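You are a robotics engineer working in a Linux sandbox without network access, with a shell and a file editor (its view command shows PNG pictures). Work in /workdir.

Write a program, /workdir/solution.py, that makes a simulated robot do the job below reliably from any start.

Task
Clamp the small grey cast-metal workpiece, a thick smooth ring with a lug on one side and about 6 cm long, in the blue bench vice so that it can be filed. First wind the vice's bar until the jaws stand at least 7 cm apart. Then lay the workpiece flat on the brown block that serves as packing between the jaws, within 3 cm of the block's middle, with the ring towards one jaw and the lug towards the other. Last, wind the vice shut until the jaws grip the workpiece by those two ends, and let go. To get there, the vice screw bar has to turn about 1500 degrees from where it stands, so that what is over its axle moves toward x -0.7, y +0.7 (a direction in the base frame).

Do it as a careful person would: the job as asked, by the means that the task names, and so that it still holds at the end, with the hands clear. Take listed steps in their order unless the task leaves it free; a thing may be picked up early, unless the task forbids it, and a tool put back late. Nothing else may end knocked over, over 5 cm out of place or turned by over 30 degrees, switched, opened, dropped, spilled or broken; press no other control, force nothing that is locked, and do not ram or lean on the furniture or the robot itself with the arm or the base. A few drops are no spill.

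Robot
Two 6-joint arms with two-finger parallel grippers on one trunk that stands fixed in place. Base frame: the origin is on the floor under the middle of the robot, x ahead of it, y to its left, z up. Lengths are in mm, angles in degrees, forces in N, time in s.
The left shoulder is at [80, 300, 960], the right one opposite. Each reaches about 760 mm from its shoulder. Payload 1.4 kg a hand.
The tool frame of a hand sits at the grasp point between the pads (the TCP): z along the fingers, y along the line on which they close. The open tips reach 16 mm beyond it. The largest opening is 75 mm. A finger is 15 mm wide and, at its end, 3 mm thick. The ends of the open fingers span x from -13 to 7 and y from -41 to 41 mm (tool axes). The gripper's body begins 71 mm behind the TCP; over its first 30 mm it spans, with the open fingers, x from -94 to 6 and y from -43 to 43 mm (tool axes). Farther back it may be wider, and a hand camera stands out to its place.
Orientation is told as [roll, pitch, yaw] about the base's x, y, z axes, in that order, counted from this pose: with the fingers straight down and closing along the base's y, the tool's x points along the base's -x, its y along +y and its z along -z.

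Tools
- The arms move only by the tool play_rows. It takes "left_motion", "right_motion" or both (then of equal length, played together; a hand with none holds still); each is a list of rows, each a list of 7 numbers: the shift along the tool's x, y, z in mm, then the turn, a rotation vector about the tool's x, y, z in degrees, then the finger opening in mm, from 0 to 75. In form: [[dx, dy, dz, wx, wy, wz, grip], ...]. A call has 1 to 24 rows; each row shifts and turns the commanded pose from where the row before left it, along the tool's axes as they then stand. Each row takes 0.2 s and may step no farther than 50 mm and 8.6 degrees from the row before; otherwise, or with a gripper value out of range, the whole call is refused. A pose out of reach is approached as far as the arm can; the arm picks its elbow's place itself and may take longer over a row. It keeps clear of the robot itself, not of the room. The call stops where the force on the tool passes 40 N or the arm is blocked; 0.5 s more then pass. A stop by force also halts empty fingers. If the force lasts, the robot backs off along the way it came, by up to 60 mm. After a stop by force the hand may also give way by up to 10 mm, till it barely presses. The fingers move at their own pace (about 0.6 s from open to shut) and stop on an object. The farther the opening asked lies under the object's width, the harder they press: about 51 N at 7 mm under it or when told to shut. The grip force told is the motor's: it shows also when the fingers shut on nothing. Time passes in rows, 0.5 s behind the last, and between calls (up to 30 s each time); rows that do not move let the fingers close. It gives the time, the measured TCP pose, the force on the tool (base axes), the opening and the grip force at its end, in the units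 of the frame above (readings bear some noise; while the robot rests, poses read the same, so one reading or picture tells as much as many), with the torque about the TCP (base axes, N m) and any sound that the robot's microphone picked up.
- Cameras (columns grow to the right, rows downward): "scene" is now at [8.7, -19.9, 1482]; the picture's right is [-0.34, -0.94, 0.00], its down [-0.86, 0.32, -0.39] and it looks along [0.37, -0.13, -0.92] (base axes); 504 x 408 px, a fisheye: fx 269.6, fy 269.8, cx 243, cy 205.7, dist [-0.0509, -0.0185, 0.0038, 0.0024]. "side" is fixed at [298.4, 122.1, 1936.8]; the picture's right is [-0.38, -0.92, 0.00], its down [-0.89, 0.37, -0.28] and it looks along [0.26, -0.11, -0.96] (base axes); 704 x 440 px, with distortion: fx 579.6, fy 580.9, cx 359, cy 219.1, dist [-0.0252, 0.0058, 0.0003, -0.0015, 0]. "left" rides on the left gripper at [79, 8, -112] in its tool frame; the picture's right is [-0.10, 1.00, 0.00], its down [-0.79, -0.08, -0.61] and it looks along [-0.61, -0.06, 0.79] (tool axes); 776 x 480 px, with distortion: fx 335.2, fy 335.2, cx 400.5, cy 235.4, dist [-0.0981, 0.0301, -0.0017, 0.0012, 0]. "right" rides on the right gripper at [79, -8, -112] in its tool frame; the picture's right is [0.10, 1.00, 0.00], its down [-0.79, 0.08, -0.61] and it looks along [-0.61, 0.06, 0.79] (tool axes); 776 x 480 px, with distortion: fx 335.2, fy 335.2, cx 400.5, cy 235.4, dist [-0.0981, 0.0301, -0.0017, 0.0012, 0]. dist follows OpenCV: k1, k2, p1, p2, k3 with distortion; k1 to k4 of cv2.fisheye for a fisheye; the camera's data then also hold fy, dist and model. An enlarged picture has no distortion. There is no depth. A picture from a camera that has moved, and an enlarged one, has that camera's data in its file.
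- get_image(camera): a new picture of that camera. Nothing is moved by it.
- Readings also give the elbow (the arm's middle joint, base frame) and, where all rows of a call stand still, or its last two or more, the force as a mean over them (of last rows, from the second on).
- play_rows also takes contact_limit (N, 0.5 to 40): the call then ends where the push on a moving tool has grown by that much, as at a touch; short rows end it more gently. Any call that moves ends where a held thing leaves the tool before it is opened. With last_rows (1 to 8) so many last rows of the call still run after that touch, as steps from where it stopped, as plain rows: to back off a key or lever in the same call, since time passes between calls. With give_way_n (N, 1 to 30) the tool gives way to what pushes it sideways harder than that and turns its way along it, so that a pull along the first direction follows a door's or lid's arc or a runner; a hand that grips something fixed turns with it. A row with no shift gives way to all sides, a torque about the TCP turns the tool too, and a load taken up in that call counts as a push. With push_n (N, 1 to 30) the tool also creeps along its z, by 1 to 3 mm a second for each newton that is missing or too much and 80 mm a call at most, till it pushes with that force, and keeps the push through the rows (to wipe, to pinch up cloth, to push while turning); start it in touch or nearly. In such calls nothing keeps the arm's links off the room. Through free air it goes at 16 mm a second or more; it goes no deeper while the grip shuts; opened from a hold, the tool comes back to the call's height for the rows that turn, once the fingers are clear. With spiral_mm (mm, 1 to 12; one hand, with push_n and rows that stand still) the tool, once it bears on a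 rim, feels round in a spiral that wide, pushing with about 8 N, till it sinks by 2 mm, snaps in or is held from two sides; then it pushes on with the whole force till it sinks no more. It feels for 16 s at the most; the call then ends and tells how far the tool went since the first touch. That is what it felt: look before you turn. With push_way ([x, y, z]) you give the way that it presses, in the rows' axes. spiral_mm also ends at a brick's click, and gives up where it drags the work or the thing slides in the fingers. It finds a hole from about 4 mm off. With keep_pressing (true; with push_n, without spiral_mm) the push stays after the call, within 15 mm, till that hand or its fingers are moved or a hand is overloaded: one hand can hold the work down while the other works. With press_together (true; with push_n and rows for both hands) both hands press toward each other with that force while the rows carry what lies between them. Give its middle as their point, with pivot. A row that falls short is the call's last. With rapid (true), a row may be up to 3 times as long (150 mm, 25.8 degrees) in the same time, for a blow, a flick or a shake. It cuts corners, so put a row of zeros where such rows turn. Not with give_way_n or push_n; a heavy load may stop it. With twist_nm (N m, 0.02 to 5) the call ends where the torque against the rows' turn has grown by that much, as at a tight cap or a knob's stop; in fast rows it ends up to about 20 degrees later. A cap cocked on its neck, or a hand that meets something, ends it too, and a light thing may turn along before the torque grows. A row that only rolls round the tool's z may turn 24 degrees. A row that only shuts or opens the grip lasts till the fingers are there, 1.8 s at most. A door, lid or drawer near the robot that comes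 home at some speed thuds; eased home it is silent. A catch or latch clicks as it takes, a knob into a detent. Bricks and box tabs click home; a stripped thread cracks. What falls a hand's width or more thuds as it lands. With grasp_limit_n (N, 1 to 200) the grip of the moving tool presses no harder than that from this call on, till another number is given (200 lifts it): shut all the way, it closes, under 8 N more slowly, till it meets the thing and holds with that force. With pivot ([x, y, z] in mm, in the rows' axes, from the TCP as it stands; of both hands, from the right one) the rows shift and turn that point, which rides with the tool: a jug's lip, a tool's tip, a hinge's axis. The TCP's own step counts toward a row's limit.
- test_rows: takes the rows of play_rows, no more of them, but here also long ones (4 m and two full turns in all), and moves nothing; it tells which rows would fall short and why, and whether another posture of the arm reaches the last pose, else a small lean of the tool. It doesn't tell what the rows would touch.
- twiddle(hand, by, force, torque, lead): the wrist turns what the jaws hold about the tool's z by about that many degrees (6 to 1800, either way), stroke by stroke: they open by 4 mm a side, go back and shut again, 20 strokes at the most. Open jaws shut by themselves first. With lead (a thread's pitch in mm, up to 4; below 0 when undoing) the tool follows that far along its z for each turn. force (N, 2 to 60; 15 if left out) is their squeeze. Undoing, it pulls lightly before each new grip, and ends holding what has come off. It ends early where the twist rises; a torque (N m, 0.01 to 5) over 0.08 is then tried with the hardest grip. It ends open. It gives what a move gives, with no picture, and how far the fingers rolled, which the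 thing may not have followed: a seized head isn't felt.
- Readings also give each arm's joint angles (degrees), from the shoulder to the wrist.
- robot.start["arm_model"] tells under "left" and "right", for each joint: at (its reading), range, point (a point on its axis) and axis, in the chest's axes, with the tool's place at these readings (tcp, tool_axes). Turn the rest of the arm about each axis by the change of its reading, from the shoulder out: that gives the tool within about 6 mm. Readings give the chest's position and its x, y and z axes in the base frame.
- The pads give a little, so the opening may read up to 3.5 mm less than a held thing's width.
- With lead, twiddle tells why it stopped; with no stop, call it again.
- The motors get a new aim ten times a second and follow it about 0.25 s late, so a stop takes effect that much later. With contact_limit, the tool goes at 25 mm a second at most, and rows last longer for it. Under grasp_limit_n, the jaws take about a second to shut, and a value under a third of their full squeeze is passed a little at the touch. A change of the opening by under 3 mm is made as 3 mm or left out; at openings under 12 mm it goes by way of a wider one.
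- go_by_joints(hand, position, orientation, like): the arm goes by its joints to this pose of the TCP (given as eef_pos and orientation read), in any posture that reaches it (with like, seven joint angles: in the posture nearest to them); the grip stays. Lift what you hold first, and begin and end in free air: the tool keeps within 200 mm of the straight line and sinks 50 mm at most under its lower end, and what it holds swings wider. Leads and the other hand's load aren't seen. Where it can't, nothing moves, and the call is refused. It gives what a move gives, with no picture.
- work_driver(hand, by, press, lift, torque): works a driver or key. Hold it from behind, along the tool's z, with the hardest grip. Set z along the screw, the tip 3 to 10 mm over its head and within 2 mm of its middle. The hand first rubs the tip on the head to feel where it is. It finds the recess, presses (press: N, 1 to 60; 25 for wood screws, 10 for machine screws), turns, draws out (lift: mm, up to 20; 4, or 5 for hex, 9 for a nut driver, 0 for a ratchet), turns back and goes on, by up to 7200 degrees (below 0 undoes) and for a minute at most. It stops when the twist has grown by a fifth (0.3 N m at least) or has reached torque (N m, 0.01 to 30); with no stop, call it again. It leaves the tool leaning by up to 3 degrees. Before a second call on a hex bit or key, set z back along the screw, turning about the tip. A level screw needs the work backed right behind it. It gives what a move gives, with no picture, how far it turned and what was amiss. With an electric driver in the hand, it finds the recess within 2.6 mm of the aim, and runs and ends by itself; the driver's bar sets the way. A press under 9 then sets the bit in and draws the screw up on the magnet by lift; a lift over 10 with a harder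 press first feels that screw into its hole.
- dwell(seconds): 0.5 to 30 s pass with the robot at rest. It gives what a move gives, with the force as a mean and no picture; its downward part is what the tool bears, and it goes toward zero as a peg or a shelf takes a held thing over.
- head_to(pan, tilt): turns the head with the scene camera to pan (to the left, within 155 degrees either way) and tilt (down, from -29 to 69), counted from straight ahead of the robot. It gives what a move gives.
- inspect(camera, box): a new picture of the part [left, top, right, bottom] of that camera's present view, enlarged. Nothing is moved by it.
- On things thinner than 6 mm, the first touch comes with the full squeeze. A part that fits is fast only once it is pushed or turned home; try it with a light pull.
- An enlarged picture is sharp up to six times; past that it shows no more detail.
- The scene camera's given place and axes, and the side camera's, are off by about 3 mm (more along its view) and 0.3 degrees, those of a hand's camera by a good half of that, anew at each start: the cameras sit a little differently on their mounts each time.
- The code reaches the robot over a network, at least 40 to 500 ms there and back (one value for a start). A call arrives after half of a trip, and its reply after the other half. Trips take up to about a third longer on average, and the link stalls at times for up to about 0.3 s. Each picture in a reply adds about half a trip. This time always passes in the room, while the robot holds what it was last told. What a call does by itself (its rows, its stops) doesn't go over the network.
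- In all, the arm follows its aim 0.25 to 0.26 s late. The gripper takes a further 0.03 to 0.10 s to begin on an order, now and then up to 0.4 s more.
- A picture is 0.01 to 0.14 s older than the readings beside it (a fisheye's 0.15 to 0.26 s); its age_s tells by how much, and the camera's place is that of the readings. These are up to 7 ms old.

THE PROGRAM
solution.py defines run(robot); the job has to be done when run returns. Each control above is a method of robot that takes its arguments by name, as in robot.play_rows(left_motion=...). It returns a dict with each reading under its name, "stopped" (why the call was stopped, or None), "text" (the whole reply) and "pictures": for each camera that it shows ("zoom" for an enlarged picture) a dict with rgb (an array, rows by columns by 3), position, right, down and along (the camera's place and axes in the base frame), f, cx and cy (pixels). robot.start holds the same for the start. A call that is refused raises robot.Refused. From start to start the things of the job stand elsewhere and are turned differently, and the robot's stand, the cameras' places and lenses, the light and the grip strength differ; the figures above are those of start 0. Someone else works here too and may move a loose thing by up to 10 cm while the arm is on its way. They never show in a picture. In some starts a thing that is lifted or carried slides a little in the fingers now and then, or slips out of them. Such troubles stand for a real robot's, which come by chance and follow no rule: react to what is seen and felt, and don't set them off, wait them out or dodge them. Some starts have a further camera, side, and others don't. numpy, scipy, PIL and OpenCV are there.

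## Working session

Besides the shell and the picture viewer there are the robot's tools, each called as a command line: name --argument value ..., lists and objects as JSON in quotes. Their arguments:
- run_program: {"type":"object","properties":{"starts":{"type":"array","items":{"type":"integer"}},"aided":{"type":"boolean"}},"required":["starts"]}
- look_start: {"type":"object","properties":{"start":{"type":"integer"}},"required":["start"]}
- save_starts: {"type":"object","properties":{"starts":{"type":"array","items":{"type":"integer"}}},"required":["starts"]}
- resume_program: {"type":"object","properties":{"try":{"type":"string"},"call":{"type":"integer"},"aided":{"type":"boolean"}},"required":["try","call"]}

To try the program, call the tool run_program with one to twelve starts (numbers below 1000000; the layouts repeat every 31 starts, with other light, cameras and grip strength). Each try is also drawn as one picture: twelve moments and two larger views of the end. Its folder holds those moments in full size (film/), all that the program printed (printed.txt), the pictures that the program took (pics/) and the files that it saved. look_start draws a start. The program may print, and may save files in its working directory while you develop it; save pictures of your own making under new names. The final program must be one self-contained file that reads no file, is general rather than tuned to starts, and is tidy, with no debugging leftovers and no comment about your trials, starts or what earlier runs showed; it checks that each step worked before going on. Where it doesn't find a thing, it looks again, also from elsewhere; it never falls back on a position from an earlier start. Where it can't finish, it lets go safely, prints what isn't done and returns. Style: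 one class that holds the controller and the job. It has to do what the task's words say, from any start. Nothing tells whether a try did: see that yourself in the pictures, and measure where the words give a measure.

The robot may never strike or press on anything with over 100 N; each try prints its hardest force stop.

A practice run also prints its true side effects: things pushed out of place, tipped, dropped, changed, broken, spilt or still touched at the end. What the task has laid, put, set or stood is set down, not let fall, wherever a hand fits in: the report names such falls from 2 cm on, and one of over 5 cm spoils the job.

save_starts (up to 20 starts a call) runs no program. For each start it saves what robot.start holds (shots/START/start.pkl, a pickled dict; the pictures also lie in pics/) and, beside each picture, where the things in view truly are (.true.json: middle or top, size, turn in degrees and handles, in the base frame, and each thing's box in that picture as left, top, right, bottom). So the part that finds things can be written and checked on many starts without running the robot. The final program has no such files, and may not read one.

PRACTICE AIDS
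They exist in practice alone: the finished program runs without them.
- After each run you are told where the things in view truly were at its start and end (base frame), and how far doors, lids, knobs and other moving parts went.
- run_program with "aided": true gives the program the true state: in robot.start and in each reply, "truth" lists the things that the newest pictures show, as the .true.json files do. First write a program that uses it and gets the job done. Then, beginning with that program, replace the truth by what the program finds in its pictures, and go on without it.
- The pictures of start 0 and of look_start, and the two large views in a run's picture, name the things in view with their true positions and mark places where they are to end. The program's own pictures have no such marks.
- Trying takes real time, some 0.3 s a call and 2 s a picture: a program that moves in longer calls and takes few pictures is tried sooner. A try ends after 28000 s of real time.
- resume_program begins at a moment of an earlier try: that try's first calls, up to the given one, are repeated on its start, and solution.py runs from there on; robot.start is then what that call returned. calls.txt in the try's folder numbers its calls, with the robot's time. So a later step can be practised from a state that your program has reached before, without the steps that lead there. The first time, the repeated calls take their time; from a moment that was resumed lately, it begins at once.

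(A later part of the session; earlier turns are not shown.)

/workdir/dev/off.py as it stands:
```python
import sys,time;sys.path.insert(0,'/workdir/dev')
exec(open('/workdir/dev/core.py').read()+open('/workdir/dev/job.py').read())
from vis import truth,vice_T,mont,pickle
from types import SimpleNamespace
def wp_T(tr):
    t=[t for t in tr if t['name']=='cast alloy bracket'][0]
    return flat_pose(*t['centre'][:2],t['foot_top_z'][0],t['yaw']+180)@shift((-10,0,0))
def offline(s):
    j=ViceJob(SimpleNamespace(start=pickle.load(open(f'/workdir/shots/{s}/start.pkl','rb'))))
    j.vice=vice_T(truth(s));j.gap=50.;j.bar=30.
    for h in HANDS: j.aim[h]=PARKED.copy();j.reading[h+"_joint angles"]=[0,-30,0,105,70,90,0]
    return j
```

```bash
cd /workdir && sed -n 1,380p dev/core.py
```

```text
"""Clamp the cast ring in the bench vice: wind open, lay the ring on the block, wind shut.

Lengths are in mm and angles in degrees. Planning is done in the vice frame: its origin lies on
the bench top under the middle of the fixed jaw's face, x runs along the screw away from the bar,
and z is up. The workpiece frame lies under the middle of the ring, with x towards the lug.
"""
import heapq
import itertools
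import re
from collections import namedtuple

import cv2
import numpy as np
from scipy.spatial import ConvexHull
from scipy.spatial.transform import Rotation

HANDS = ("left", "right")
OTHER = {"left": "right", "right": "left"}
MIRROR = {"left": -1.0, "right": 1.0}
UP = np.array([0.0, 0.0, 1.0])

# The arm. Joints: turn, shoulder, elbow, wrist pitch, wrist swing, roll (the same for both sides).
SHOULDER_OUT, UPPER_ARM, FOREARM, WRIST, ELBOW_STRAIGHT = 20.0, 264.0, 252.2, 74.0, 13.75
WRIST_TO_TCP = np.array([44.0, 0.0, 166.4])
JOINT_LOW = np.array([-140.0, -88.0, ELBOW_STRAIGHT + 8, -88.0, -88.0, -118.0])
JOINT_HIGH = np.array([140.0, 118.0, 175.0, 88.0, 88.0, 118.0])
STIFFNESS = np.array([80.0, 80.0, 80.0, 10.0, 10.0, 10.0])  # N m per radian
PARKED = np.array([0.0, -30.0, 105.0, 70.0, 0.0, 0.0])
OPEN, AJAR = 75.0, 50.0
TRAVEL_ROOM = 35.0  # what a travelling arm keeps from things, where its start and goal allow it
TIP_CORNER, PINCH_POINT = np.array([[6.5, 0.0, 16.0], [0.0, 0.0, 8.0]])

# The vice and the workpiece.
DEGREES_PER_MM = 60.0
AXLE_HEIGHT, BAR_OUT, BAR_HALF, BAR_RADIUS = 46.0, 74.5, 85.0, 4.7
BLOCK_FROM_JAW, BLOCK_TOP = 25.0, 92.0
BENCH_EDGE = -12.0
RING_RADIUS, HOLE_RADIUS, RING_HEIGHT = 17.0, 11.0, 18.0
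EAR_END, LUG_END, BOSS_RADIUS = -21.0, 41.0, 6.0

# Pinching: the hand's headings and leans that are tried, and the fingertips' heights over the support.
AZIMUTHS = np.arange(0.0, 360.0, 10.0)
TILTS = np.array([10.0, 20.0, 30.0, 38.0, 45.0, 50.0, 55.0, 59.0, 63.0, 66.0, 69.0])
LIFTS, LIFT_COSTS = (4.0, 9.0, 14.0), (1.0, 6.0, 32.0)  # the last only for laying on the block
CARRY, BLOCKED, CLUTTER_HEIGHT = 50.0, 9.0, 21.0
MOST_SKEW = 38.0  # a workpiece that lies more askew to the fingers is turned by them as they shut
HOPELESS = 200.0  # a plan's cost that counts as no plan
MOST_STEPS, MOST_FAILURES = 30, 6  # in all, and in a row

# Dragging: how far short of the ring's middle the fingertips go into its hole, and how hard (N) they lean on its rim.
HOOK_SHORTS, HOOK_PRESS = (3.0, 5.5), 1.9

# Nudging the lug sideways: the fingertips' heights over the block, and the degrees that the workpiece turns a mm.
NUDGE_LIFTS, NUDGE_RATE = (5.0, 8.0), 1.5

# Winding: the place on the shut fingers that pushes the bar, its circle, and the stand before it.
CRANK_POINT, CRANK_RADIUS, CRANK_STANDOFF = np.array([-5.0, 0.0, 0.0]), 64.0, 45.0
CRANK_LEAD = 17.0
WIDE, GRIPPED = 77.0, 61.0  # the jaws' opening for loading, and with the workpiece clamped by its ends
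MOST_TWIST = 0.42  # N m that the hand leans on the bar with, before it also trails
RUBBING = 5.5  # N along the screw that tell of fingertips on the jaw's casting
FINGER_AXIS = np.array([0.39, 0.0, 0.92])

Sighting = namedtuple("Sighting", "pose information ring lug")
Station = namedtuple("Station", "hand place azimuth tilt lift")


# ---------------------------------------------------------------------------------- geometry

def turn(vector):
    return Rotation.from_rotvec(np.array(vector, float), degrees=True).as_matrix()


def turn_about(axis, angle):
    return turn(np.multiply.outer(angle, np.eye(3)[axis]).reshape(-1, 3)).reshape(*np.shape(angle), 3, 3)


def rotation_vector(matrix):
    return Rotation.from_matrix(matrix).as_rotvec(degrees=True)


def frame(rotation=np.eye(3), position=(0.0, 0.0, 0.0)):
    """One pose matrix, or a stack of them."""
    stack = np.broadcast_shapes(np.shape(rotation)[:-2], np.shape(position)[:-1])
    pose = np.zeros((*stack, 4, 4))
    pose[..., :3, :3], pose[..., :3, 3], pose[..., 3, 3] = rotation, position, 1.0
    return pose


def difference(pose, other):
    """The shift and the turn, in the common frame, that lead from the other pose to this one."""
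    return np.concatenate([(pose - other)[:3, 3], rotation_vector(pose[:3, :3] @ other[:3, :3].T)])


def displaced(pose, six):
    return frame(turn(six[..., 3:]) @ pose[..., :3, :3], pose[..., :3, 3] + six[..., :3])


def lever_matrix(pose):
    """Takes a small move given in the pose's own frame to the same move in the outer frame."""
    rotation = pose[:3, :3]
    return np.block([[rotation, np.radians(np.cross(pose[:3, 3], rotation.T).T)], [np.zeros((3, 3)), rotation]])


def shift(vector):
    return frame(position=vector)


def small_move(six):
    return frame(turn(six[3:6]), six[:3])


def six_of(pose):
    return np.concatenate([pose[..., :3, 3], rotation_vector(pose[..., :3, :3])], axis=-1)


def inverse(pose):
    return np.linalg.inv(pose)


def apply(pose, points):
    return np.asarray(points, float) @ np.swapaxes(pose[..., :3, :3], -1, -2) + pose[..., None, :3, 3]


def unit(vectors):
    return vectors / (np.linalg.norm(vectors, axis=-1, keepdims=True) + 1e-12)


def wrap(angle, period=360.0):
    return (angle + period / 2) % period - period / 2


def heading(vector):
    return np.degrees(np.arctan2(vector[..., 1], vector[..., 0]))


def direction(angle):
    angle = np.radians(angle)
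    return np.stack([np.cos(angle), np.sin(angle), 0 * angle], axis=-1)


def flat_pose(x, y, z, yaw):
    return frame(turn_about(2, yaw), (x, y, z))


def hand_turn(azimuth, tilt, roll=0.0):
    """Fingers leaning by tilt from straight down towards azimuth, then rolled about themselves."""
    return turn_about(2, azimuth) @ turn_about(1, 180.0 - np.asarray(tilt)) @ turn_about(2, roll)


def straight(start, end, step=8.0):
    """Poses along a straight line, without the first."""
    way = difference(end, start)
    count = int(max(np.linalg.norm(way[:3]) / step, np.linalg.norm(way[3:]) / 4.0)) + 1
    return displaced(start, np.arange(1, count + 1)[:, None] / count * way)


def pinch_pose(place, azimuth, tilt, lift):
    """The tool about a ring that lies at this place, with the fingertips lift above what it lies on."""
    rotation = hand_turn(azimuth, tilt)
    height = lift - (rotation @ (TIP_CORNER - PINCH_POINT))[..., 2]
    return frame(rotation, place + np.multiply.outer(height, UP) - rotation @ PINCH_POINT)


def turned_by_pinch(skew):
    """How far the fingers turn the workpiece as they shut, when the hand's azimuth lies this far from its yaw."""
    skew = wrap(skew, 180.0)
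    return skew - np.clip(skew, -MOST_SKEW, MOST_SKEW)


def hook_pose(place, azimuth, tilt, roll, short):
    """The shut fingertips in the hole of a ring at this place, and the slope of the edge that rests on its rim."""
    rotation, side = hand_turn(azimuth, tilt, roll), -np.sign(roll)[..., None] * np.eye(3)[1]
    rise = (rotation[..., 2, :] * unit(side / 3.0 - UP)).sum(-1)
    depth = np.clip(0.8 * rise * (HOLE_RADIUS - short), 0.0, None)
    tip = place - short[..., None] * direction(azimuth) + np.multiply.outer(RING_HEIGHT - depth, UP)
    return frame(rotation, tip - (rotation @ (TIP_CORNER + 3.0 * side)[..., None])[..., 0]), np.degrees(np.arcsin(rise))


def drawn_back(pose):
    """The offset from which the empty hand comes in to this pose."""
    return 30.0 * UP - 60.0 * pose[..., :3, 2]


def before_drag(pose):
    """The pose from which the shut hand looks at the workpiece before it comes in to this pose."""
    return shift(40.0 * UP - 70.0 * unit(pose[..., :3, 2] * (1, 1, 0))) @ pose


# -------------------------------------------------------------------------------- kinematics

def arm_points(joints):
    """Elbow, wrist pitch axis and wrist centre, from the arm's mount."""
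    outward = direction(joints[..., 0])
    point, points = SHOULDER_OUT * outward, []
    leans = np.cumsum(joints[..., 1:4], axis=-1) - [0.0, ELBOW_STRAIGHT, 0.0]
    for k, length in enumerate((UPPER_ARM, FOREARM, WRIST)):
        lean = np.radians(leans[..., k, None])
        point = point + length * (np.sin(lean) * outward + np.cos(lean) * [0.0, 0.0, 1.0])
        points.append(point)
    return points


def forward(joints):
    """The tool's pose from the arm's mount."""
    rotation = (turn_about(2, joints[..., 0]) @ turn_about(1, joints[..., 1:4].sum(-1))
                @ turn_about(0, joints[..., 4]) @ turn_about(2, joints[..., 5]))
    return frame(rotation, arm_points(joints)[2] + rotation @ WRIST_TO_TCP)


def backward(pose):
    """Joints for a tool pose from the arm's mount; out of reach gives the arm at full stretch towards it."""
    wrist = pose[..., :3, 3] - pose[..., :3, :3] @ WRIST_TO_TCP
    azimuth = heading(wrist)
    rest = turn_about(2, -azimuth) @ pose[..., :3, :3]
    pitch = np.arctan2(rest[..., 0, 2], rest[..., 2, 2]) % (2 * np.pi)
    out = np.hypot(wrist[..., 0], wrist[..., 1]) - SHOULDER_OUT - WRIST * np.sin(pitch)
    up = wrist[..., 2] - WRIST * np.cos(pitch)
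    bend = np.arccos(np.clip((out**2 + up**2 - UPPER_ARM**2 - FOREARM**2) / (2 * UPPER_ARM * FOREARM), -1, 1))
    bend = np.maximum(bend, np.radians(JOINT_LOW[2] - ELBOW_STRAIGHT))
    shoulder = np.arctan2(out, up) - np.arctan2(FOREARM * np.sin(bend), UPPER_ARM + FOREARM * np.cos(bend))
    elbow = bend + np.radians(ELBOW_STRAIGHT)
    swing = -np.arcsin(np.clip(rest[..., 1, 2], -1, 1))
    roll = np.arctan2(rest[..., 1, 0], rest[..., 1, 1])
    return np.degrees(np.stack([np.radians(azimuth), shoulder, elbow, pitch - shoulder - elbow, swing, roll], -1))


def joint_room(joints):
    """How far the tightest joint is from its end; negative where the pose can't be taken."""
    return np.minimum(joints - JOINT_LOW, JOINT_HIGH - joints).min(-1)


# ------------------------------------------------------------------------------------ shapes

def corners(*spans):
    return np.array(list(itertools.product(*spans)), float)


def circle(radius, count):
    return radius * direction((np.arange(count) + 0.5) * 360.0 / count)


def extruded(profile, half_width):
    return np.array([(x, side * half_width, z) for x, z in profile for side in (-1, 1)], float)


def cylinder(radius, low, high, x=0.0, count=24):
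    return np.vstack([circle(radius, count) + (x, 0.0, z) for z in (low, high)])


def solid(points, stuff, part, rounding=0.0):
    """A convex piece: the hull of the points, grown by the rounding."""
    hull = ConvexHull(points)
    faces = hull.equations
    edges = [(*np.delete(simplex, k), f, g)
             for f, (simplex, neighbours) in enumerate(zip(hull.simplices, hull.neighbors))
             for k, g in enumerate(neighbours) if f < g and faces[f, :3] @ faces[g, :3] < 0.9999]
    planes = np.unique(faces.round(5), axis=0) - [0.0, 0.0, 0.0, rounding]
    return dict(points=points, faces=faces, planes=planes, edges=np.array(edges),
                stuff=stuff, part=part, rounding=rounding)


def placed(pieces, pose):
    back = inverse(pose)
    return [dict(piece, points=apply(pose, piece["points"]), faces=piece["faces"] @ back,
                 planes=piece["planes"] @ back) for piece in pieces]


def vice_halves():
    """The fixed half, and the moving half with the block that rides on it, as they stand with the jaws shut."""
    plate = corners((0, 8.2), (-70.5, 70.5), (99, 125))
    jaw = corners((10.7, 23.5), (-68.3, 68.3), (101.3, 123.8))
    rim = circle(18.5, 16)
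    rim = rim + np.c_[np.where(rim[:, 0] > 0, 100.9, 13.1), np.sign(rim[:, 1]) * 63.8, np.zeros(16)]
    fixed = [solid(plate, "steel", "vice"), solid(jaw, "blue", "vice", 2.5),
             solid(corners((13.4, 112.7), (-37.2, 37.2), (5, 66.6)), "blue", "vice", 2.5),
             solid(extruded([(13.4, 64), (48, 64), (36.1, 123.6), (13.4, 123.6)], 37.2), "blue", "vice", 2.5),
             solid(np.vstack([rim + (0, 0, 2.5), rim + (0, 0, 11.5)]), "blue", "vice", 2.5)]
    hub = cylinder(14.5, 56, 85, count=16)[:, ::-1] + (0, 0, AXLE_HEIGHT)
    lower = extruded([(11.1, 33.5), (53.4, 33.5), (53.4, 69.2), (39.7, 95.7), (11.1, 95.7)], 34.7)
    upper = extruded([(11.1, 90.7), (39.7, 95.7), (32.3, 123.2), (11.1, 123.2)], 34.7)
    moving = [solid(points * (-1, 1, 1), stuff, "jaw", rounding) for points, stuff, rounding in (
        (plate, "steel", 0.0), (jaw, "blue", 2.5), (lower, "blue", 2.5), (upper, "blue", 2.5),
        (hub, "steel", 0.0), (corners((-90, 12), (-17, 17), (30, 62)), "steel", 0.0))]
    block = corners(BLOCK_FROM_JAW + np.array([-28, 28]), (-52, 52), (65, BLOCK_TOP - 3))
    return fixed, moving + [solid(block, "cork", "block", 3.0)]


FIXED_HALF, MOVING_HALF = vice_halves()
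BAR = [solid(corners((-0.1, 0.1), (-0.1, 0.1), (5 - BAR_HALF, BAR_HALF - 5)), "steel", "bar", BAR_RADIUS)]
BENCH = [solid(corners((BENCH_EDGE, 900), (-190, 1500), (-900, 0)), "wood", "bench")]
BEYOND_BENCH = [solid(corners((75, 900), (-1000, -255), (-900, 135)), "wood", "room"),
                solid(corners((330, 900), (-1000, 1500), (0, 320)), "wood", "room")]
WORKPIECE = [solid(cylinder(RING_RADIUS - 0.6, 0.6, RING_HEIGHT - 0.8), "cast", "ring", 0.7),
             solid(corners((15, 31), (-4.5, 4.5), (0.6, 7.4)), "cast", "lug", 0.6),
             solid(cylinder(5.5, 0.6, 11.6, x=35.0, count=12), "cast", "lug", 0.6),
             solid(corners((EAR_END + 0.6, -15), (-5, 5), (1, 17)), "cast", "ears", 0.6)]
WORKPIECE_POINTS = np.vstack([piece["points"] for piece in WORKPIECE])
WORKPIECE_BALLS = np.array([(0, 0, 9, 20), (25, 0, 4, 7), (35, 0, 6, 8)], float)


def spoke(angle):
    """The direction of the bar at this angle, which counts from upright towards +y, the way that opens."""
    return direction(90.0 - angle)[..., (2, 0, 1)]


def hub_at(gap):
    return np.array([-gap - BAR_OUT, 0.0, AXLE_HEIGHT])


def vice_pieces(gap, bar=None):
    pieces = FIXED_HALF + placed(MOVING_HALF, shift((-gap, 0.0, 0.0)))
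    return pieces if bar is None else pieces + placed(BAR, frame(turn_about(0, -bar), hub_at(gap)))


def distance_to(pieces, points):
    """Distance of each point from the nearest piece: negative inside, on the safe side at corners."""
    columns = np.ascontiguousarray(points.reshape(-1, 3).T, np.float32)
    nearest = np.full(columns.shape[1], 1e3, np.float32)
    for piece in pieces:
        planes = piece["planes"].astype(np.float32)
        np.minimum(nearest, (planes[:, :3] @ columns + planes[:, 3:]).max(0), out=nearest)
    return nearest.reshape(points.shape[:-1])


def finger_section(z):
    """Back edge (tool x) and thickness of a finger at this tool z."""
    return np.interp(-z, (-16, -4, 16, 31, 44), (-5, -15, -32, -55, -93)), 3.0 + (16.0 - z) / 3.0


def carriage(opening, side):
    return corners((-94, -35), side * (opening / 2 + np.array([0, 42])), (-52, -75))


def hand_balls(hand, opening):
    """The hand as balls in the tool frame: x, y, z, radius. The fingertips may come nearer to things than the rest."""
    balls = []
    for z in (16, 10, 4, -4, -12, -21, -31, -44, -56):
        back, thickness = finger_section(z)
        for x in np.linspace(back, 6.5, 2 + int(-back / 18)):
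            balls += [(x, side * (opening / 2 + y), z, np.interp(z, (-40, 10), (0, -3)))
                      for side in (-1, 1) for y in (0, thickness)]
    body = [corners((-94, -60, -27, 7), (-43, -14, 14, 43), (-62, -88)), carriage(opening, 1), carriage(opening, -1)]
    balls += [(*point, 0) for point in np.vstack(body)]
    balls += [(-44, 0, -105, 32), (-44, 0, -135, 32), (-44, 0, -166, 48), (-88, 0, -100, 18)]
    balls += [(x, 0, -128, 7) for x in (5, 25, 45, 62)] + [(85.5, -8 * MIRROR[hand], -120.5, 13)]
    return np.array(balls, float)


def hand_hulls(opening):
    """Point sets whose hulls cover the fingers and the gripper's body, in the tool frame."""
    hulls = [corners((-95, 8), (-44, 44), (-92, -56)), carriage(opening, 1), carriage(opening, -1)]
    for side, levels in itertools.product((-1, 1), ((16, -16), (-16, -31), (-31, -44, -66))):
        hulls.append(np.vstack([corners((finger_section(z)[0], 7),
                                        side * (opening / 2 + np.array([0, finger_section(z)[1]])), (z,))
                                for z in levels]))
    return hulls


# ------------------------------------------------------------------------------------ vision

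def camera_pose(picture):
    left, _, right = np.linalg.svd(np.array([picture["right"], picture["down"], picture["along"]]).T)
    return frame(left @ right, picture["position"])


def project(picture, points):
    """Pixels of points given in the camera's frame."""
    depth = np.maximum(points[..., 2], 1.0)
    x, y = points[..., 0] / depth, points[..., 1] / depth
    square, k = x * x + y * y, picture.get("dist")
    if picture.get("model") == "fisheye":
        angle = np.arctan(np.sqrt(square))
        scale = angle * np.polyval([*k[3::-1], 1.0], angle**2) / np.sqrt(square + 1e-12)
        x, y = x * scale, y * scale
    elif k is not None:
        square = np.minimum(square, 4.0)
        scale = np.polyval([k[4], k[1], k[0], 1.0], square)
        x, y = (x * scale + 2 * k[2] * x * y + k[3] * (square + 2 * x * x),
                y * scale + k[2] * (square + 2 * y * y) + 2 * k[3] * x * y)
```

```bash
cd /workdir && sed -n 380,760p dev/core.py
```

```text
                y * scale + k[2] * (square + 2 * y * y) + 2 * k[3] * x * y)
    return np.stack([picture["f"] * x + picture["cx"], picture.get("fy", picture["f"]) * y + picture["cy"]], -1)


def sample(image, pixels):
    pixels = pixels.astype(np.float32)
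    return cv2.remap(image, pixels[..., 0], pixels[..., 1], cv2.INTER_LINEAR, borderMode=cv2.BORDER_REPLICATE)


def view_of(picture):
    """The picture with its layers: relative blueness and brightness, then both as they are."""
    rgb = cv2.GaussianBlur(picture["rgb"].astype(np.float32), (0, 0), 0.8)
    light, blue = rgb.sum(2) + 30.0, rgb[..., 2] - rgb[..., 0]
    layers = np.dstack([blue / light, 0.15 * np.log(light), blue, light]).astype(np.float32)
    return dict(picture, layers=layers, hidden=np.zeros(light.shape, np.uint8))


def hide(view, hulls, margin):
    """Mark what lies behind these point sets (camera frame) as not to be looked at."""
    cover = np.zeros_like(view["hidden"])
    for hull in hulls:
        if hull[:, 2].min() > 5:
            cv2.fillConvexPoly(cover, cv2.convexHull(project(view, hull).astype(np.int32)), 1)
    size = 2 * int(margin * view["f"]) + 1
    view["hidden"] |= cv2.dilate(cover, np.ones((size, size), np.uint8))


def in_sight(view, points):
    pixels = project(view, points)
    size = np.array(view["hidden"].shape[::-1])
    inside = (points[..., 2] > 20) & (pixels > 3).all(-1) & (pixels < size - 4).all(-1)
    pixels = np.clip(pixels, 0, size - 1).astype(int)
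    return inside & (view["hidden"][pixels[..., 1], pixels[..., 0]] == 0)


def first_hit(pieces, eye, points):
    """Along the rays from the eye through the points: depth of the first piece past the point, and its number."""
    rays = points - eye
    nearest, which = np.full(len(rays), np.inf), np.full(len(rays), -1)
    for number, piece in enumerate(pieces):
        planes = piece["planes"]
        slope = planes[:, :3] @ rays.T
        slope[np.abs(slope) < 1e-9] = 1e-9
        cut = -(planes[:, :3] @ eye + planes[:, 3])[:, None] / slope
        enter, leave = np.where(slope < 0, cut, -np.inf).max(0), np.where(slope > 0, cut, np.inf).min(0)
        hit = (enter < leave) & (enter > 0) & (enter < nearest)
        nearest[hit], which[hit] = enter[hit], number
    return (nearest - 1) * np.linalg.norm(rays, axis=1), which


def pick(edges, keep):
    return {name: values[keep] for name, values in edges.items()}


def joined(*sets):
    return {name: np.concatenate([edges[name] for edges in sets]) for name in sets[0]}


def outline(pieces, eye, step=2.5):
    """Visible points on the pieces' outlines, with normals that point to the less blue side."""
    points, normals, owners = [], [], []
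    for number, piece in enumerate(pieces):
        front = piece["faces"][:, :3] @ eye + piece["faces"][:, 3] > 0
        edges = piece["edges"][front[piece["edges"][:, 2]] != front[piece["edges"][:, 3]]]
        start, way = piece["points"][edges[:, 0]], np.diff(piece["points"][edges[:, :2]], axis=1)[:, 0]
        normal = unit(np.cross(way, start - eye))
        normal *= np.sign(((start - piece["points"].mean(0)) * normal).sum(1))[:, None]
        counts = (np.linalg.norm(way, axis=1) / step + 0.7).astype(int)
        edge = np.repeat(np.arange(len(edges)), counts)
        part = (np.arange(len(edge)) - (np.cumsum(counts) - counts)[edge] + 0.5) / counts[edge]
        points.append(start[edge] + part[:, None] * way[edge] + normal[edge] * piece["rounding"])
        normals.append(normal[edge])
        owners.append(np.full(len(edge), number))
    points, normals, owners = np.vstack(points), np.vstack(normals), np.concatenate(owners)
    rounding = np.array([piece["rounding"] for piece in pieces])[owners]
    inner = first_hit(pieces, eye, points - normals)[1]
    depth, outer = first_hit(pieces, eye, points + normals * (1.0 + 0.45 * rounding[:, None]))
    ranks = {"blue": 2, "cast": 1, "steel": 0, "wood": 0, "cork": -1}
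    blueness = np.array([ranks[piece["stuff"]] for piece in pieces] + [0])
    sign = np.sign(blueness[owners] - blueness[outer])
    edges = dict(point=points, normal=normals * sign[:, None], layer=np.zeros(len(points), int),
                 part=np.array([piece["part"] for piece in pieces])[owners])
    return pick(edges, (inner == owners) & (depth > -3 - rounding) & (sign != 0))


def workpiece_rims():
    """Points round the bright top faces, normals to the darker side, part, and whether a wall must show below."""
    rims = []
    for part, x, z, radius, sense in (("ring", 0, 17.6, HOLE_RADIUS, -1), ("ring", 0, 17.2, RING_RADIUS, 1),
                                      ("lug", 35, 11.8, 2.6, -1), ("lug", 35, 11.4, 6.0, 1)):
        rims += [(radius * out + (x, 0, z), sense * out, part, sense > 0)
                 for out in circle(1.0, int(4 * radius)) if sense < 0 or abs(out[0]) < 0.93]
    for side, along in itertools.product((-1, 1), np.linspace(0.0, 1.0, 4)):
        rims += [((EAR_END + 0.3, side * (1.8 + 3.0 * along), 16.5), (-1, 0, 0), "ears", False)]
        rims += [((EAR_END + 1.0 + 2.0 * along, side * y, 16.5), (0, side * sense, 0), "ears", False)
                 for y, sense in ((5.6, 1), (0.9, -1))]
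    return [np.array(column) for column in zip(*rims)]


WORKPIECE_RIMS = workpiece_rims()


def workpiece_edges(pose, eye, others=()):
    """The workpiece's outline, and the rims of its top faces, as far as they can be seen."""
    pieces = placed(WORKPIECE, pose) + list(others)
    edges = outline(pieces, eye, 1.5)
    points, normals, parts, walled = WORKPIECE_RIMS
    points, normals = apply(pose, points), normals @ pose[:3, :3].T
    sight = unit(points - eye)
    shown = first_hit(pieces, eye, points + pose[:3, 2] * 1.5)[0] > -1.0
    across = unit(np.cross(np.cross(pose[:3, 2], normals), sight))
    across *= np.sign((across * normals).sum(1))[:, None]
    rims = dict(point=points, normal=across, layer=np.ones(len(points), int), part=parts)
    return joined(pick(edges, np.isin(edges["part"], ("ring", "lug"))),
                  pick(rims, shown & ~(walled & ((normals * sight).sum(1) > -0.1))))


def seen_from(view, camera, edges):
    """The edges that the view shows, with their pixels and their normals in the picture."""
    back = inverse(camera)
    edges = pick(edges, in_sight(view, apply(back, edges["point"])))
    pixels = project(view, apply(back, edges["point"]))
    beside = project(view, apply(back, edges["point"] + 0.2 * edges["normal"]))
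    return dict(edges, pixel=pixels, across=unit(beside - pixels))


def slopes(view, blur):
    """For both layers, the way downhill at each pixel, nearly of length one on a clear edge."""
    smooth = cv2.GaussianBlur(view["layers"][..., :2], (0, 0), blur)
    slope = -np.stack(np.gradient(smooth, axis=(1, 0)), -1)
    slope /= np.linalg.norm(slope, axis=-1, keepdims=True) + 0.012 / blur
    return slope.reshape(*smooth.shape[:2], 4).astype(np.float32)


def agreement(field, edges, offsets):
    """How well the picture's slopes agree with the edges when these are moved by each pixel offset."""
    weights = (np.eye(2)[edges["layer"]][:, :, None] * edges["across"][:, None]).reshape(-1, 4)
    scores = [np.einsum("onk,nk->o", sample(field, edges["pixel"] + some[:, None]), weights)
              for some in np.array_split(offsets, len(offsets) // 4000 + 1)]
    return np.concatenate(scores) / len(weights)


def pixel_grid(reach, step):
    span = np.arange(-int(reach / step), int(reach / step) + 1) * step
    return corners(span, span)


def fit_edges(view, edges, model, spread, reaches):
    """Least-squares fit of model(x), the edges' points in the camera's frame, to the picture.

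    x starts at zero with the covariance spread; reaches are the search widths in pixels. Gives
    x, the information matrix of the picture alone, and for each edge point whether it was found.
    """
    prior = np.linalg.inv(spread)
    x, rows = np.zeros(len(prior)), np.arange(len(edges["layer"]))
    for reach in reaches:
        points = model(x)
        pixels, pixel_size = project(view, points), np.median(points[:, 2]) / view["f"]
        steps = np.arange(-reach - 1.5, reach + 1.6, 0.5)
        profile = sample(view["layers"], pixels[:, None] + steps[:, None] * edges["across"][:, None])
        drop, steps = profile[:, :-4] - profile[:, 4:], steps[2:-2]
        strength, plain = drop[rows, :, edges["layer"]], drop[rows, :, edges["layer"] + 2]
        best = np.argmax(strength * np.exp(-0.5 * (steps / reach) ** 2), axis=1)
        plain = plain * (np.abs(steps - steps[best][:, None]) <= 2.5)
        peak = np.maximum(plain - 0.5 * plain.max(1, keepdims=True), 0) + 1e-9
        offset = (peak * steps).sum(1) / peak.sum(1)
        strength = strength[rows, best] * (plain.max(1) > 0)
        noise = np.hypot(0.7, 0.6 / pixel_size)
        weight = np.clip((strength - 0.003) / 0.015, 0, 1) / (1 + (3 * offset / reach) ** 2) / (3 * noise) ** 2
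        slope = np.stack([((project(view, model(x + 1e-3 * axis)) - pixels) * edges["across"]).sum(1) / 1e-3
                          for axis in np.eye(len(x))], axis=1)
        information = slope.T @ (slope * weight[:, None])
        x = x + np.linalg.solve(information + prior, slope.T @ (weight * offset) - prior @ x)
    return x, information, (strength > 0.005) & (np.abs(offset) < 1.5 * noise)


def narrowing(widest, narrowest=2.5):
    return np.geomspace(max(widest, narrowest), narrowest, 6)


def variances(*sigmas):
    return np.diag(np.square(np.array(sigmas, float)))


LYING = variances(3, 3, 0.01, 0.01, 0.01, 6)


def top_view(view, camera, middle, half, step, height):
    """The picture's layers laid out on a level square about the middle, and the points of that square."""
    span = np.arange(-half, half + 0.1, step)
    points = np.stack([*np.meshgrid(middle[0] + span, middle[1] + span), np.full((len(span),) * 2, height)], -1)
    local = apply(inverse(camera), points)
    return sample(view["layers"], project(view, local)), points, in_sight(view, local)


def ray_through(view, pixel):
    """The unit ray of a pixel, in the camera's frame."""
    ray = np.array([0.0, 0.0, 1.0])
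    for _ in range(30):
        ray[:2] += (pixel - project(view, 1e3 * ray)) / view["f"]
    return unit(ray)


def vice_candidates(view):
    """Pixels in the middle of brown patches that have strong blue on all sides, the best first."""
    rgb = cv2.GaussianBlur(view["rgb"].astype(np.float32), (0, 0), 0.7)
    red, green, blue = np.moveaxis(rgb, -1, 0)
    tint = view["layers"][..., 0] - np.median(view["layers"][..., 0])
    brown = ((tint < -0.06) & (green > 0.55 * red) & (green > 1.15 * blue)).astype(np.float32)
    strong_blue = (tint > 0.09).astype(np.float32)
    score = cv2.GaussianBlur(strong_blue, (0, 0), view["f"] / 25)
    score *= 0.03 + cv2.GaussianBlur(brown, (0, 0), view["f"] / 60)
    pixels = []
    while len(pixels) < 3 and score.max() > 0.002:
        pixels.append(np.array(cv2.minMaxLoc(score)[3], float))
        cv2.circle(score, tuple(int(value) for value in pixels[-1]), int(view["f"] / 8), 0.0, -1)
    return pixels


def fit_vice(view, camera, gap, bar, loose):
    """Refine the camera's pose in the vice frame and the jaws' opening; also gives the share of edges found."""
    spread = variances(20, 20, 20, 0.4, 0.4, 8, 10) if loose else variances(1, 1, 1, 0.1, 0.1, 0.2, 4)
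    for widest in (0.012 * view["f"], 4.0) if loose else (0.005 * view["f"], 3.0):
        edges = seen_from(view, camera, outline(vice_pieces(gap, bar), camera[:3, 3]))
        edges = pick(edges, edges["part"] != "bar")
        if len(edges["part"]) < 60:
            return camera, gap, 0.0
        slide = np.outer(edges["part"] != "vice", (-1.0, 0.0, 0.0))
        back = inverse(camera)
        x, _, found = fit_edges(view, edges, lambda x: apply(back @ small_move(x), edges["point"] + x[6] * slide),
                                spread, narrowing(widest))
        camera, gap = inverse(small_move(x)) @ camera, gap + x[6]
    return camera, gap, found.mean()


def search_vice(view):
    """The vice near the middle of an enlarged picture: camera pose in its frame, opening, share of edges found."""
    camera = camera_pose(view)
    size = np.array(view["hidden"].shape[::-1])
    ray = camera[:3, :3] @ ray_through(view, size / 2)
    blur = view["f"] / 300
    field, offsets, guesses = slopes(view, blur), pixel_grid(0.2 * size[0], 1.5 * blur), []
    for yaw, height in itertools.product(heading(ray) + np.arange(-100, 101, 8), (760.0, 830.0, 900.0, 970.0)):
        block = camera[:3, 3] + ray * (height + BLOCK_TOP - camera[2, 3]) / ray[2]
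        vice = frame(turn_about(2, yaw), block) @ shift((55.0 - BLOCK_FROM_JAW, 0.0, -BLOCK_TOP))
        local = inverse(vice) @ camera
        edges = seen_from(view, local, outline(vice_pieces(55.0), local[:3, 3], 7.0))
        if len(edges["part"]) > 40:
            scores = agreement(field, edges, offsets)
            depth = np.linalg.norm(block - camera[:3, 3]) * (ray @ camera[:3, 2])
            moved = np.append(offsets[scores.argmax()], 0.0) * depth / view["f"]
            guesses.append((scores.max(), local @ shift(-moved)))
    guesses.sort(key=lambda guess: -guess[0])
    fits = [fit_vice(view, local, 55.0, None, True) for _, local in guesses[:4]]
    camera, gap, _ = max(fits, key=lambda fit: fit[2], default=(camera, 55.0, 0.0))
    fits = [fit_vice(view, camera @ shift((0.0, down, 0.0)), gap + wider, None, True)
            for wider, down in itertools.product((-6.0, 0.0, 6.0, 14.0), (-3.0, 3.0))]
    return max(fits, key=lambda fit: fit[2])


def find_bar(view, camera, gap):
    """The bar's angle, and by how much it stands out from any other angle."""
    angles, eye, back = np.arange(0.0, 180.0, 1.5), camera[:3, 3], inverse(camera)
    spokes = spoke(angles)
    along = np.concatenate([np.arange(-76.0, -19, 3), np.arange(22.0, 77, 3)])
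    middle = hub_at(gap) + along[:, None] * spokes[:, None]
    across = unit(np.cross(spokes[:, None], middle - eye))
    score = np.zeros(middle.shape[:2])
    for side in (-1, 1):
        inner, outer = (sample(view["layers"], project(view, apply(back, middle + across * side * offset)))
                        for offset in (BAR_RADIUS - 1.7, BAR_RADIUS + 1.7))
        step = np.linalg.norm((inner - outer)[..., :2], axis=-1)
        score += step / (step + 0.03)
    free = first_hit(vice_pieces(gap), eye, middle.reshape(-1, 3))[0].reshape(score.shape) > 0
    free &= in_sight(view, apply(back, middle))
    score = ((score * free).sum(1) + 8 * np.median(score)) / (free.sum(1) + 8)
    best = angles[score.argmax()]
    return best, score.max() - score[np.abs(wrap(angles - best, 180.0)) > 15].max()


def fit_hand_camera(view, camera, spread, pieces):
    """The hand camera's pose in the vice frame, the picture's information on it, and the share of edges found."""
    edges = outline(pieces, camera[:3, 3], 2.0)
    edges = pick(edges, np.isin(edges["part"], ("vice", "jaw", "block")))
    sigma = np.sqrt(np.diag(spread))
    distance = np.linalg.norm(edges["point"] - camera[:3, 3], axis=1).mean()
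    reach = np.clip(2.5 * view["f"] * (sigma[:2].max() / distance + np.radians(sigma[3:5].max())), 12, 70)
    blur = max(1.5, reach / 25)
    field, offsets, guesses = slopes(view, blur), pixel_grid(reach, blur), []
    for roll in (-6, -3, 0, 3, 6) if sigma[5] > 1.2 else (0,):
        rolled = camera @ frame(turn_about(2, roll))
        seen = seen_from(view, rolled, pick(edges, slice(None, None, 2)))
        if len(seen["part"]) > 25:
            scores, middle = agreement(field, seen, offsets), seen["pixel"].mean(0)
            swing = np.cross(ray_through(view, middle + offsets[scores.argmax()]), ray_through(view, middle))
            guesses.append((scores.max(), rolled @ frame(turn(np.degrees(swing)))))
    if not guesses:
        return camera, np.zeros((6, 6)), 0.0
    camera = max(guesses, key=lambda guess: guess[0])[1]
    for widest in (max(6.0, reach / 4), 5.0):
        edges = seen_from(view, camera, outline(pieces, camera[:3, 3], 2.0))
        edges = pick(edges, np.isin(edges["part"], ("vice", "jaw", "block")))
        if len(edges["part"]) < 50:
            return camera, np.zeros((6, 6)), 0.0
        back = inverse(camera)
        x, information, found = fit_edges(view, edges, lambda x: apply(inverse(small_move(x)) @ back, edges["point"]),
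                                          variances(15, 15, 15, 4, 4, 4), narrowing(widest))
        camera = camera @ small_move(x)
    return camera, information, found.mean()


def ring_candidates(view, camera, middle, half, floor, count):
    """The places on a level square where the picture looks most like the ring's top face."""
    step = 1.2
    layers, points, visible = top_view(view, camera, middle, half, step, floor + RING_HEIGHT)
    field = slopes(dict(layers=layers), 1.2) * visible[..., None]
    span = np.arange(-16, 17) * step
    spokes = np.dstack(np.meshgrid(span, span))
    radius = np.linalg.norm(spokes, axis=2)
    outer, inner = (np.exp(-0.5 * ((radius - rim) / step) ** 2) for rim in (RING_RADIUS, HOLE_RADIUS))
    kernel = np.dstack([unit(spokes) * outer[..., None], unit(spokes) * (0.6 * outer - 1.5 * inner)[..., None]])
    score = sum(cv2.filter2D(np.float32(field[..., k]), -1, np.float32(kernel[..., k])) for k in range(4))
    places = []
    for _ in range(count):
        column, row = cv2.minMaxLoc(score)[3]
        places.append(points[row, column] - (0.0, 0.0, RING_HEIGHT))
        cv2.circle(score, (column, row), 14, -1e3, -1)
    return places


def fit_workpiece(view, camera, pose, spread, widest, others):
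    """Refine the workpiece's pose; gives it with the picture's information and the shares of edges found."""
    for reach in (widest, 3.0):
        edges = seen_from(view, camera, workpiece_edges(pose, camera[:3, 3], others))
        if (edges["part"] == "ring").sum() < 25:
            return Sighting(pose, np.zeros((6, 6)), 0.0, 0.0)
        own, onward = apply(inverse(pose), edges["point"]), inverse(camera) @ pose
        x, information, found = fit_edges(view, edges, lambda x: apply(onward @ small_move(x), own), spread,
                                          narrowing(reach))
        pose = pose @ small_move(x)
    ring = edges["part"] == "ring"
    return Sighting(pose, information, found[ring].mean(), found[~ring].sum() / ((~ring).sum() + 25))


def best_of(sightings, pose):
    return max(sightings, key=lambda seen: seen.ring + seen.lug, default=Sighting(pose, np.zeros((6, 6)), 0.0, 0.0))


def track_workpiece(view, camera, pose, reach, spread, others):
    """The workpiece within reach mm of this pose across the line of sight."""
    edges = seen_from(view, camera, workpiece_edges(pose, camera[:3, 3], others))
    if len(edges["part"]) < 25:
        return best_of([], pose)
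    pixel_size = apply(inverse(camera), [pose[:3, 3]])[0, 2] / view["f"]
    blur = max(1.3, 0.7 / pixel_size)
    offsets = pixel_grid(reach / pixel_size, blur)
    offset = offsets[agreement(slopes(view, blur), edges, offsets).argmax()]
    return fit_workpiece(view, camera, shift(camera[:3, :2] @ offset * pixel_size) @ pose, spread, 4 * blur, others)


def search_workpiece(view, camera, place, others):
    """The workpiece lying flat, turned any way, with its ring near this place."""
    eye, field = camera[:3, 3], slopes(view, 1.3)
    edges = seen_from(view, camera, workpiece_edges(shift(place), eye, others))
    edges = pick(edges, edges["part"] == "ring")
    if len(edges["part"]) < 25:
        return best_of([], shift(place))
    nearby = place + np.c_[pixel_grid(4.0, 0.5), np.zeros(17 * 17)]
    pixels = project(view, apply(inverse(camera), np.vstack([place, nearby])))
    place = nearby[agreement(field, edges, pixels[1:] - pixels[0]).argmax()]
    guesses = []
    for yaw in np.arange(0.0, 360.0, 6.0):
        pose = flat_pose(*place, yaw)
        edges = seen_from(view, camera, workpiece_edges(pose, eye, others))
        edges = pick(edges, edges["part"] != "ring")
        count = len(edges["part"])
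        if count and distance_to(others, apply(pose, WORKPIECE_POINTS)).min() > -3.0:
            guesses.append((agreement(field, edges, pixel_grid(1.0, 1.0)).max() * count / (count + 25), pose))
    guesses.sort(key=lambda guess: -guess[0])
    return best_of([fit_workpiece(view, camera, pose, LYING, 4.0, others) for _, pose in guesses[:3]], shift(place))
```

```bash
cd /workdir && ls runs | tail -20; cat dev/full.py; cat dev/hook.py; cat dev/resume.py; cat dev/t_put2.py
```

```text
039_start731209
039_start999331
040_start731209
041_start731209
042_start114965
042_start168736
042_start186207
042_start225988
042_start238945
042_start356264
042_start358873
042_start412984
042_start491125
042_start800105
042_start802483
042_start98294
043_start802483
044_start802483
045_start358873
045_start802483


def run(robot):
    import io, contextlib
    spy = Spy(robot)
    j = spy.job = ViceJob(spy)
    text = io.StringIO()
    with contextlib.redirect_stdout(text):
        try:
            j.run()
        except Exception:
            traceback.print_exc(file=text)
    open("trace.txt", "w").write(text.getvalue())
    print("\n".join(line[:150] for line in text.getvalue().split("\n") if not line.startswith(("#", "  ")))[-700:])
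    for e in spy.log:
        e["state"].pop("stations", None)
    spy.save()


# ---- development only
import pickle, time, traceback
np.set_printoptions(precision=1, suppress=True, linewidth=200)


class Spy:
    def __init__(self, robot):
        self.robot, self.start, self.Refused = robot, robot.start, robot.Refused
        self.log, self.truth, self.job, self.n = [], {}, None, 0
        self.note(robot.start)

    def note(self, reply):
        for thing in reply.get("truth") or []:
            self.truth[thing["name"]] = thing

    def __getattr__(self, name):
        def call(**kwargs):
            reply = getattr(self.robot, name)(**kwargs)
            self.n += 1
            self.note(reply)
            state = {k: pickle.loads(pickle.dumps(v)) for k, v in vars(self.job).items() if k not in ("robot", "scene", "reading", "stations", "taken_from", "tried", "clutter")} if self.job else {}
            if self.job:
                state["reading"] = {k: v for k, v in self.job.reading.items() if k != "pictures"}
            self.log.append(dict(n=self.n, name=name, kwargs=kwargs, reply=reply, state=state))
            if reply.get("stopped"):
                print(f"  #{self.n} STOP", reply["stopped"])
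            return reply
        return call

    def save(self):
        pickle.dump(self.log, open("log.pkl", "wb"))


def traced(name, show):
    plain = getattr(ViceJob, name)
    def method(self, *args, **kwargs):
        began = time.process_time()
        result = plain(self, *args, **kwargs)
        text = str(show(self, result, *args)).replace("np.float64", "").replace("array", "").replace("(", "").replace(")", "").replace("'", "")
        print(f"#{self.robot.n} t={self.reading.get('time_s', 0):.0f} {name}:", " ".join(text.split()))
        return result
    setattr(ViceJob, name, method)


def true_now(job):
    return [job.robot.truth.get(name, {}).get("now") for name in ("vice screw bar", "vice jaw")]


plain_fit_hand_camera = fit_hand_camera
def fit_hand_camera(view, camera, spread, pieces):
    result = plain_fit_hand_camera(view, camera, spread, pieces)
    tcp = np.array([[-8.0, 67.0, 137.0]])
    print("   hand fit: found %.2f" % result[2], "cam miss", six_of(inverse(camera) @ result[0]), "tcp miss", (apply(result[0], tcp) - apply(camera, tcp))[0],
          "sigma", np.sqrt(np.diag(np.linalg.inv(result[1] + 1e-6 * np.eye(6)))))
    return result


traced("find_vice", lambda j, r: (six_of(j.vice), round(j.gap, 1), j.bar))
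traced("measure_vice", lambda j, r: (round(j.gap, 1), j.bar, true_now(j)))
traced("sight_vice", lambda j, r, hand, *a: (hand, j.error[hand]))
traced("plan_crank", lambda j, r: (r[0], r[1][:, 2].round(2) * 10, r[1][:, 0].round(2) * 10))


def crank_line(j, r, by, twist):
    hand = j.crank[0]
    spot = apply(j.tool(hand), [CRANK_POINT])[0] - hub_at(j.gap)
    return "by %.0f ff %.2f felt %.2f finger %.0f bar %.0f gap %.1f R %.0f x %.1f" % (by, twist, r, j.finger, j.bar, j.gap, np.hypot(*spot[1:]), spot[0]), true_now(j), j.push(hand)


traced("push_bar", crank_line)


def true_vice(j):
    b = j.robot.truth["vice screw bar"]
    a = -np.array(b["axis"])
    return flat_pose(*(np.array(b["pivot"]) + (58 + b["now"] / 60) * a)[:2], 868, heading(a))


def true_piece(j):
    """x, y, z, yaw in the true vice frame, and the height"""
    t = j.robot.truth.get("cast alloy bracket")
    if t is None or "vice screw bar" not in j.robot.truth:
        return None
    pose = inverse(true_vice(j)) @ flat_pose(*t["centre"][:2], t["foot_top_z"][0], t["yaw"] + 180) @ shift((-10, 0, 0))
    return np.array([*pose[:3, 3], heading(pose[:3, 0]), t["foot_top_z"][1] - t["foot_top_z"][0], t["tilt"]])


def four(pose):
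    return np.array([*pose[:3, 3], heading(pose[:3, 0]), np.degrees(np.arccos(np.clip(pose[2, 2], -1, 1)))])


def station_text(st):
    return "%s %s az%.0f t%.0f l%.0f" % (st.hand[0], st.place, wrap(st.azimuth), st.tilt, st.lift)


traced("find_workpiece", lambda j, r: (four(j.piece), "true", true_piece(j)))
traced("sight_workpiece", lambda j, r, hand, *a: (four(r), "true", true_piece(j), j.error[hand]))
traced("approach", lambda j, r, hand, pose, *a: (difference(j.tool(hand), pose), "push", j.push(hand), "true", true_piece(j)))
traced("plan_move", lambda j, r: (np.round(r[3]), station_text(r[0]), station_text(r[1]), r[2]))
traced("pick_up", lambda j, r, st: (j.reading[st.hand + "_finger_gap"], four(j.tool(st.hand) @ j.held[st.hand]), "true", true_piece(j)))
traced("put_down", lambda j, r, st, yaw: (four(j.piece), "true", true_piece(j)))


plain_track = track_workpiece
def track_workpiece(view, camera, pose, *args):
    seen = plain_track(view, camera, pose, *args)
    print("   track: ring %.2f lug %.2f" % (seen.ring, seen.lug), difference(seen.pose, pose))
    return seen
traced("drag", lambda j, r, hand, pose, way, force: (hand, "tilt %.0f roll %.0f" % (np.degrees(np.arccos(-pose[2, 2])), np.degrees(np.arctan2(abs(pose[2, 1]), abs(pose[2, 0])))), way[-1], four(j.piece), "true", true_piece(j)))


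def restored(robot, folder, n):
    log = pickle.load(open(f"/workdir/runs/{folder}/log.pkl", "rb"))
    first = pickle.load(open(f"/workdir/shots/0/start.pkl", "rb"))
    spy = Spy(robot)
    spy.start = first
    j = ViceJob(spy)
    vars(j).update(log[n]["state"])
    for e in log[:n]:
        spy.note(e["reply"])
        if e["name"] == "get_image" and e["kwargs"]["camera"] == "scene":
            j.scene = view_of(e["reply"]["pictures"]["scene"])
    j.reading = [e["reply"] for e in log[:n] if "left_joint angles" in e["reply"]][-1]
    spy.job, spy.n = j, n
    return j


def report(j, hand, tag):
    j.robot.get_image(camera=hand)
    T = j.tool(hand)
    print(tag, "tip", apply(T, [TIP_CORNER])[0], "aim z %.0f" % apply(j.tool(hand, j.aim[hand] + j.error[hand][:6]), [TIP_CORNER])[0][2],
          "true", true_piece(j), "room %.1f" % j.clearance(hand, j.joints(hand), 0.0, BENCH))
from off import *
from PIL import Image
np.set_printoptions(precision=1,suppress=True,linewidth=200)
ims=[]
for run,n in (('045_start802483',138),('045_start358873',100)):
    L=pickle.load(open(f'/workdir/runs/{run}/log.pkl','rb'));e=L[n-1]
    j=offline(17);vars(j).update(e['state'])
    class R:
        def get_image(s,camera): return e['reply']
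    j.robot=R();hand='right'
    view,on_tool=j.hand_view(hand)
    cam0,_=j.camera_model(hand,on_tool)
    j.sight_vice(hand)
    cam1,_=j.camera_model(hand,on_tool)
    print(cam0[:3,3],cam1[:3,3],'nearest',distance_to(vice_pieces(j.gap),cam0[None,:3,3]))
    row=[]
    for cam in (cam0,cam1):
        im=np.clip((view['rgb']/255.)**0.55*255,0,255).astype(np.uint8).copy()
        ed=seen_from(view,cam,outline(j.fixtures(),cam[:3,3],2.0))
        for p in ed['pixel']: cv2.circle(im,tuple(int(v) for v in p),2,(255,255,0),-1)
        row.append(im)
    ims.append(np.hstack(row))
Image.fromarray(np.vstack(ims)).save('/workdir/v/putfit.png')
```

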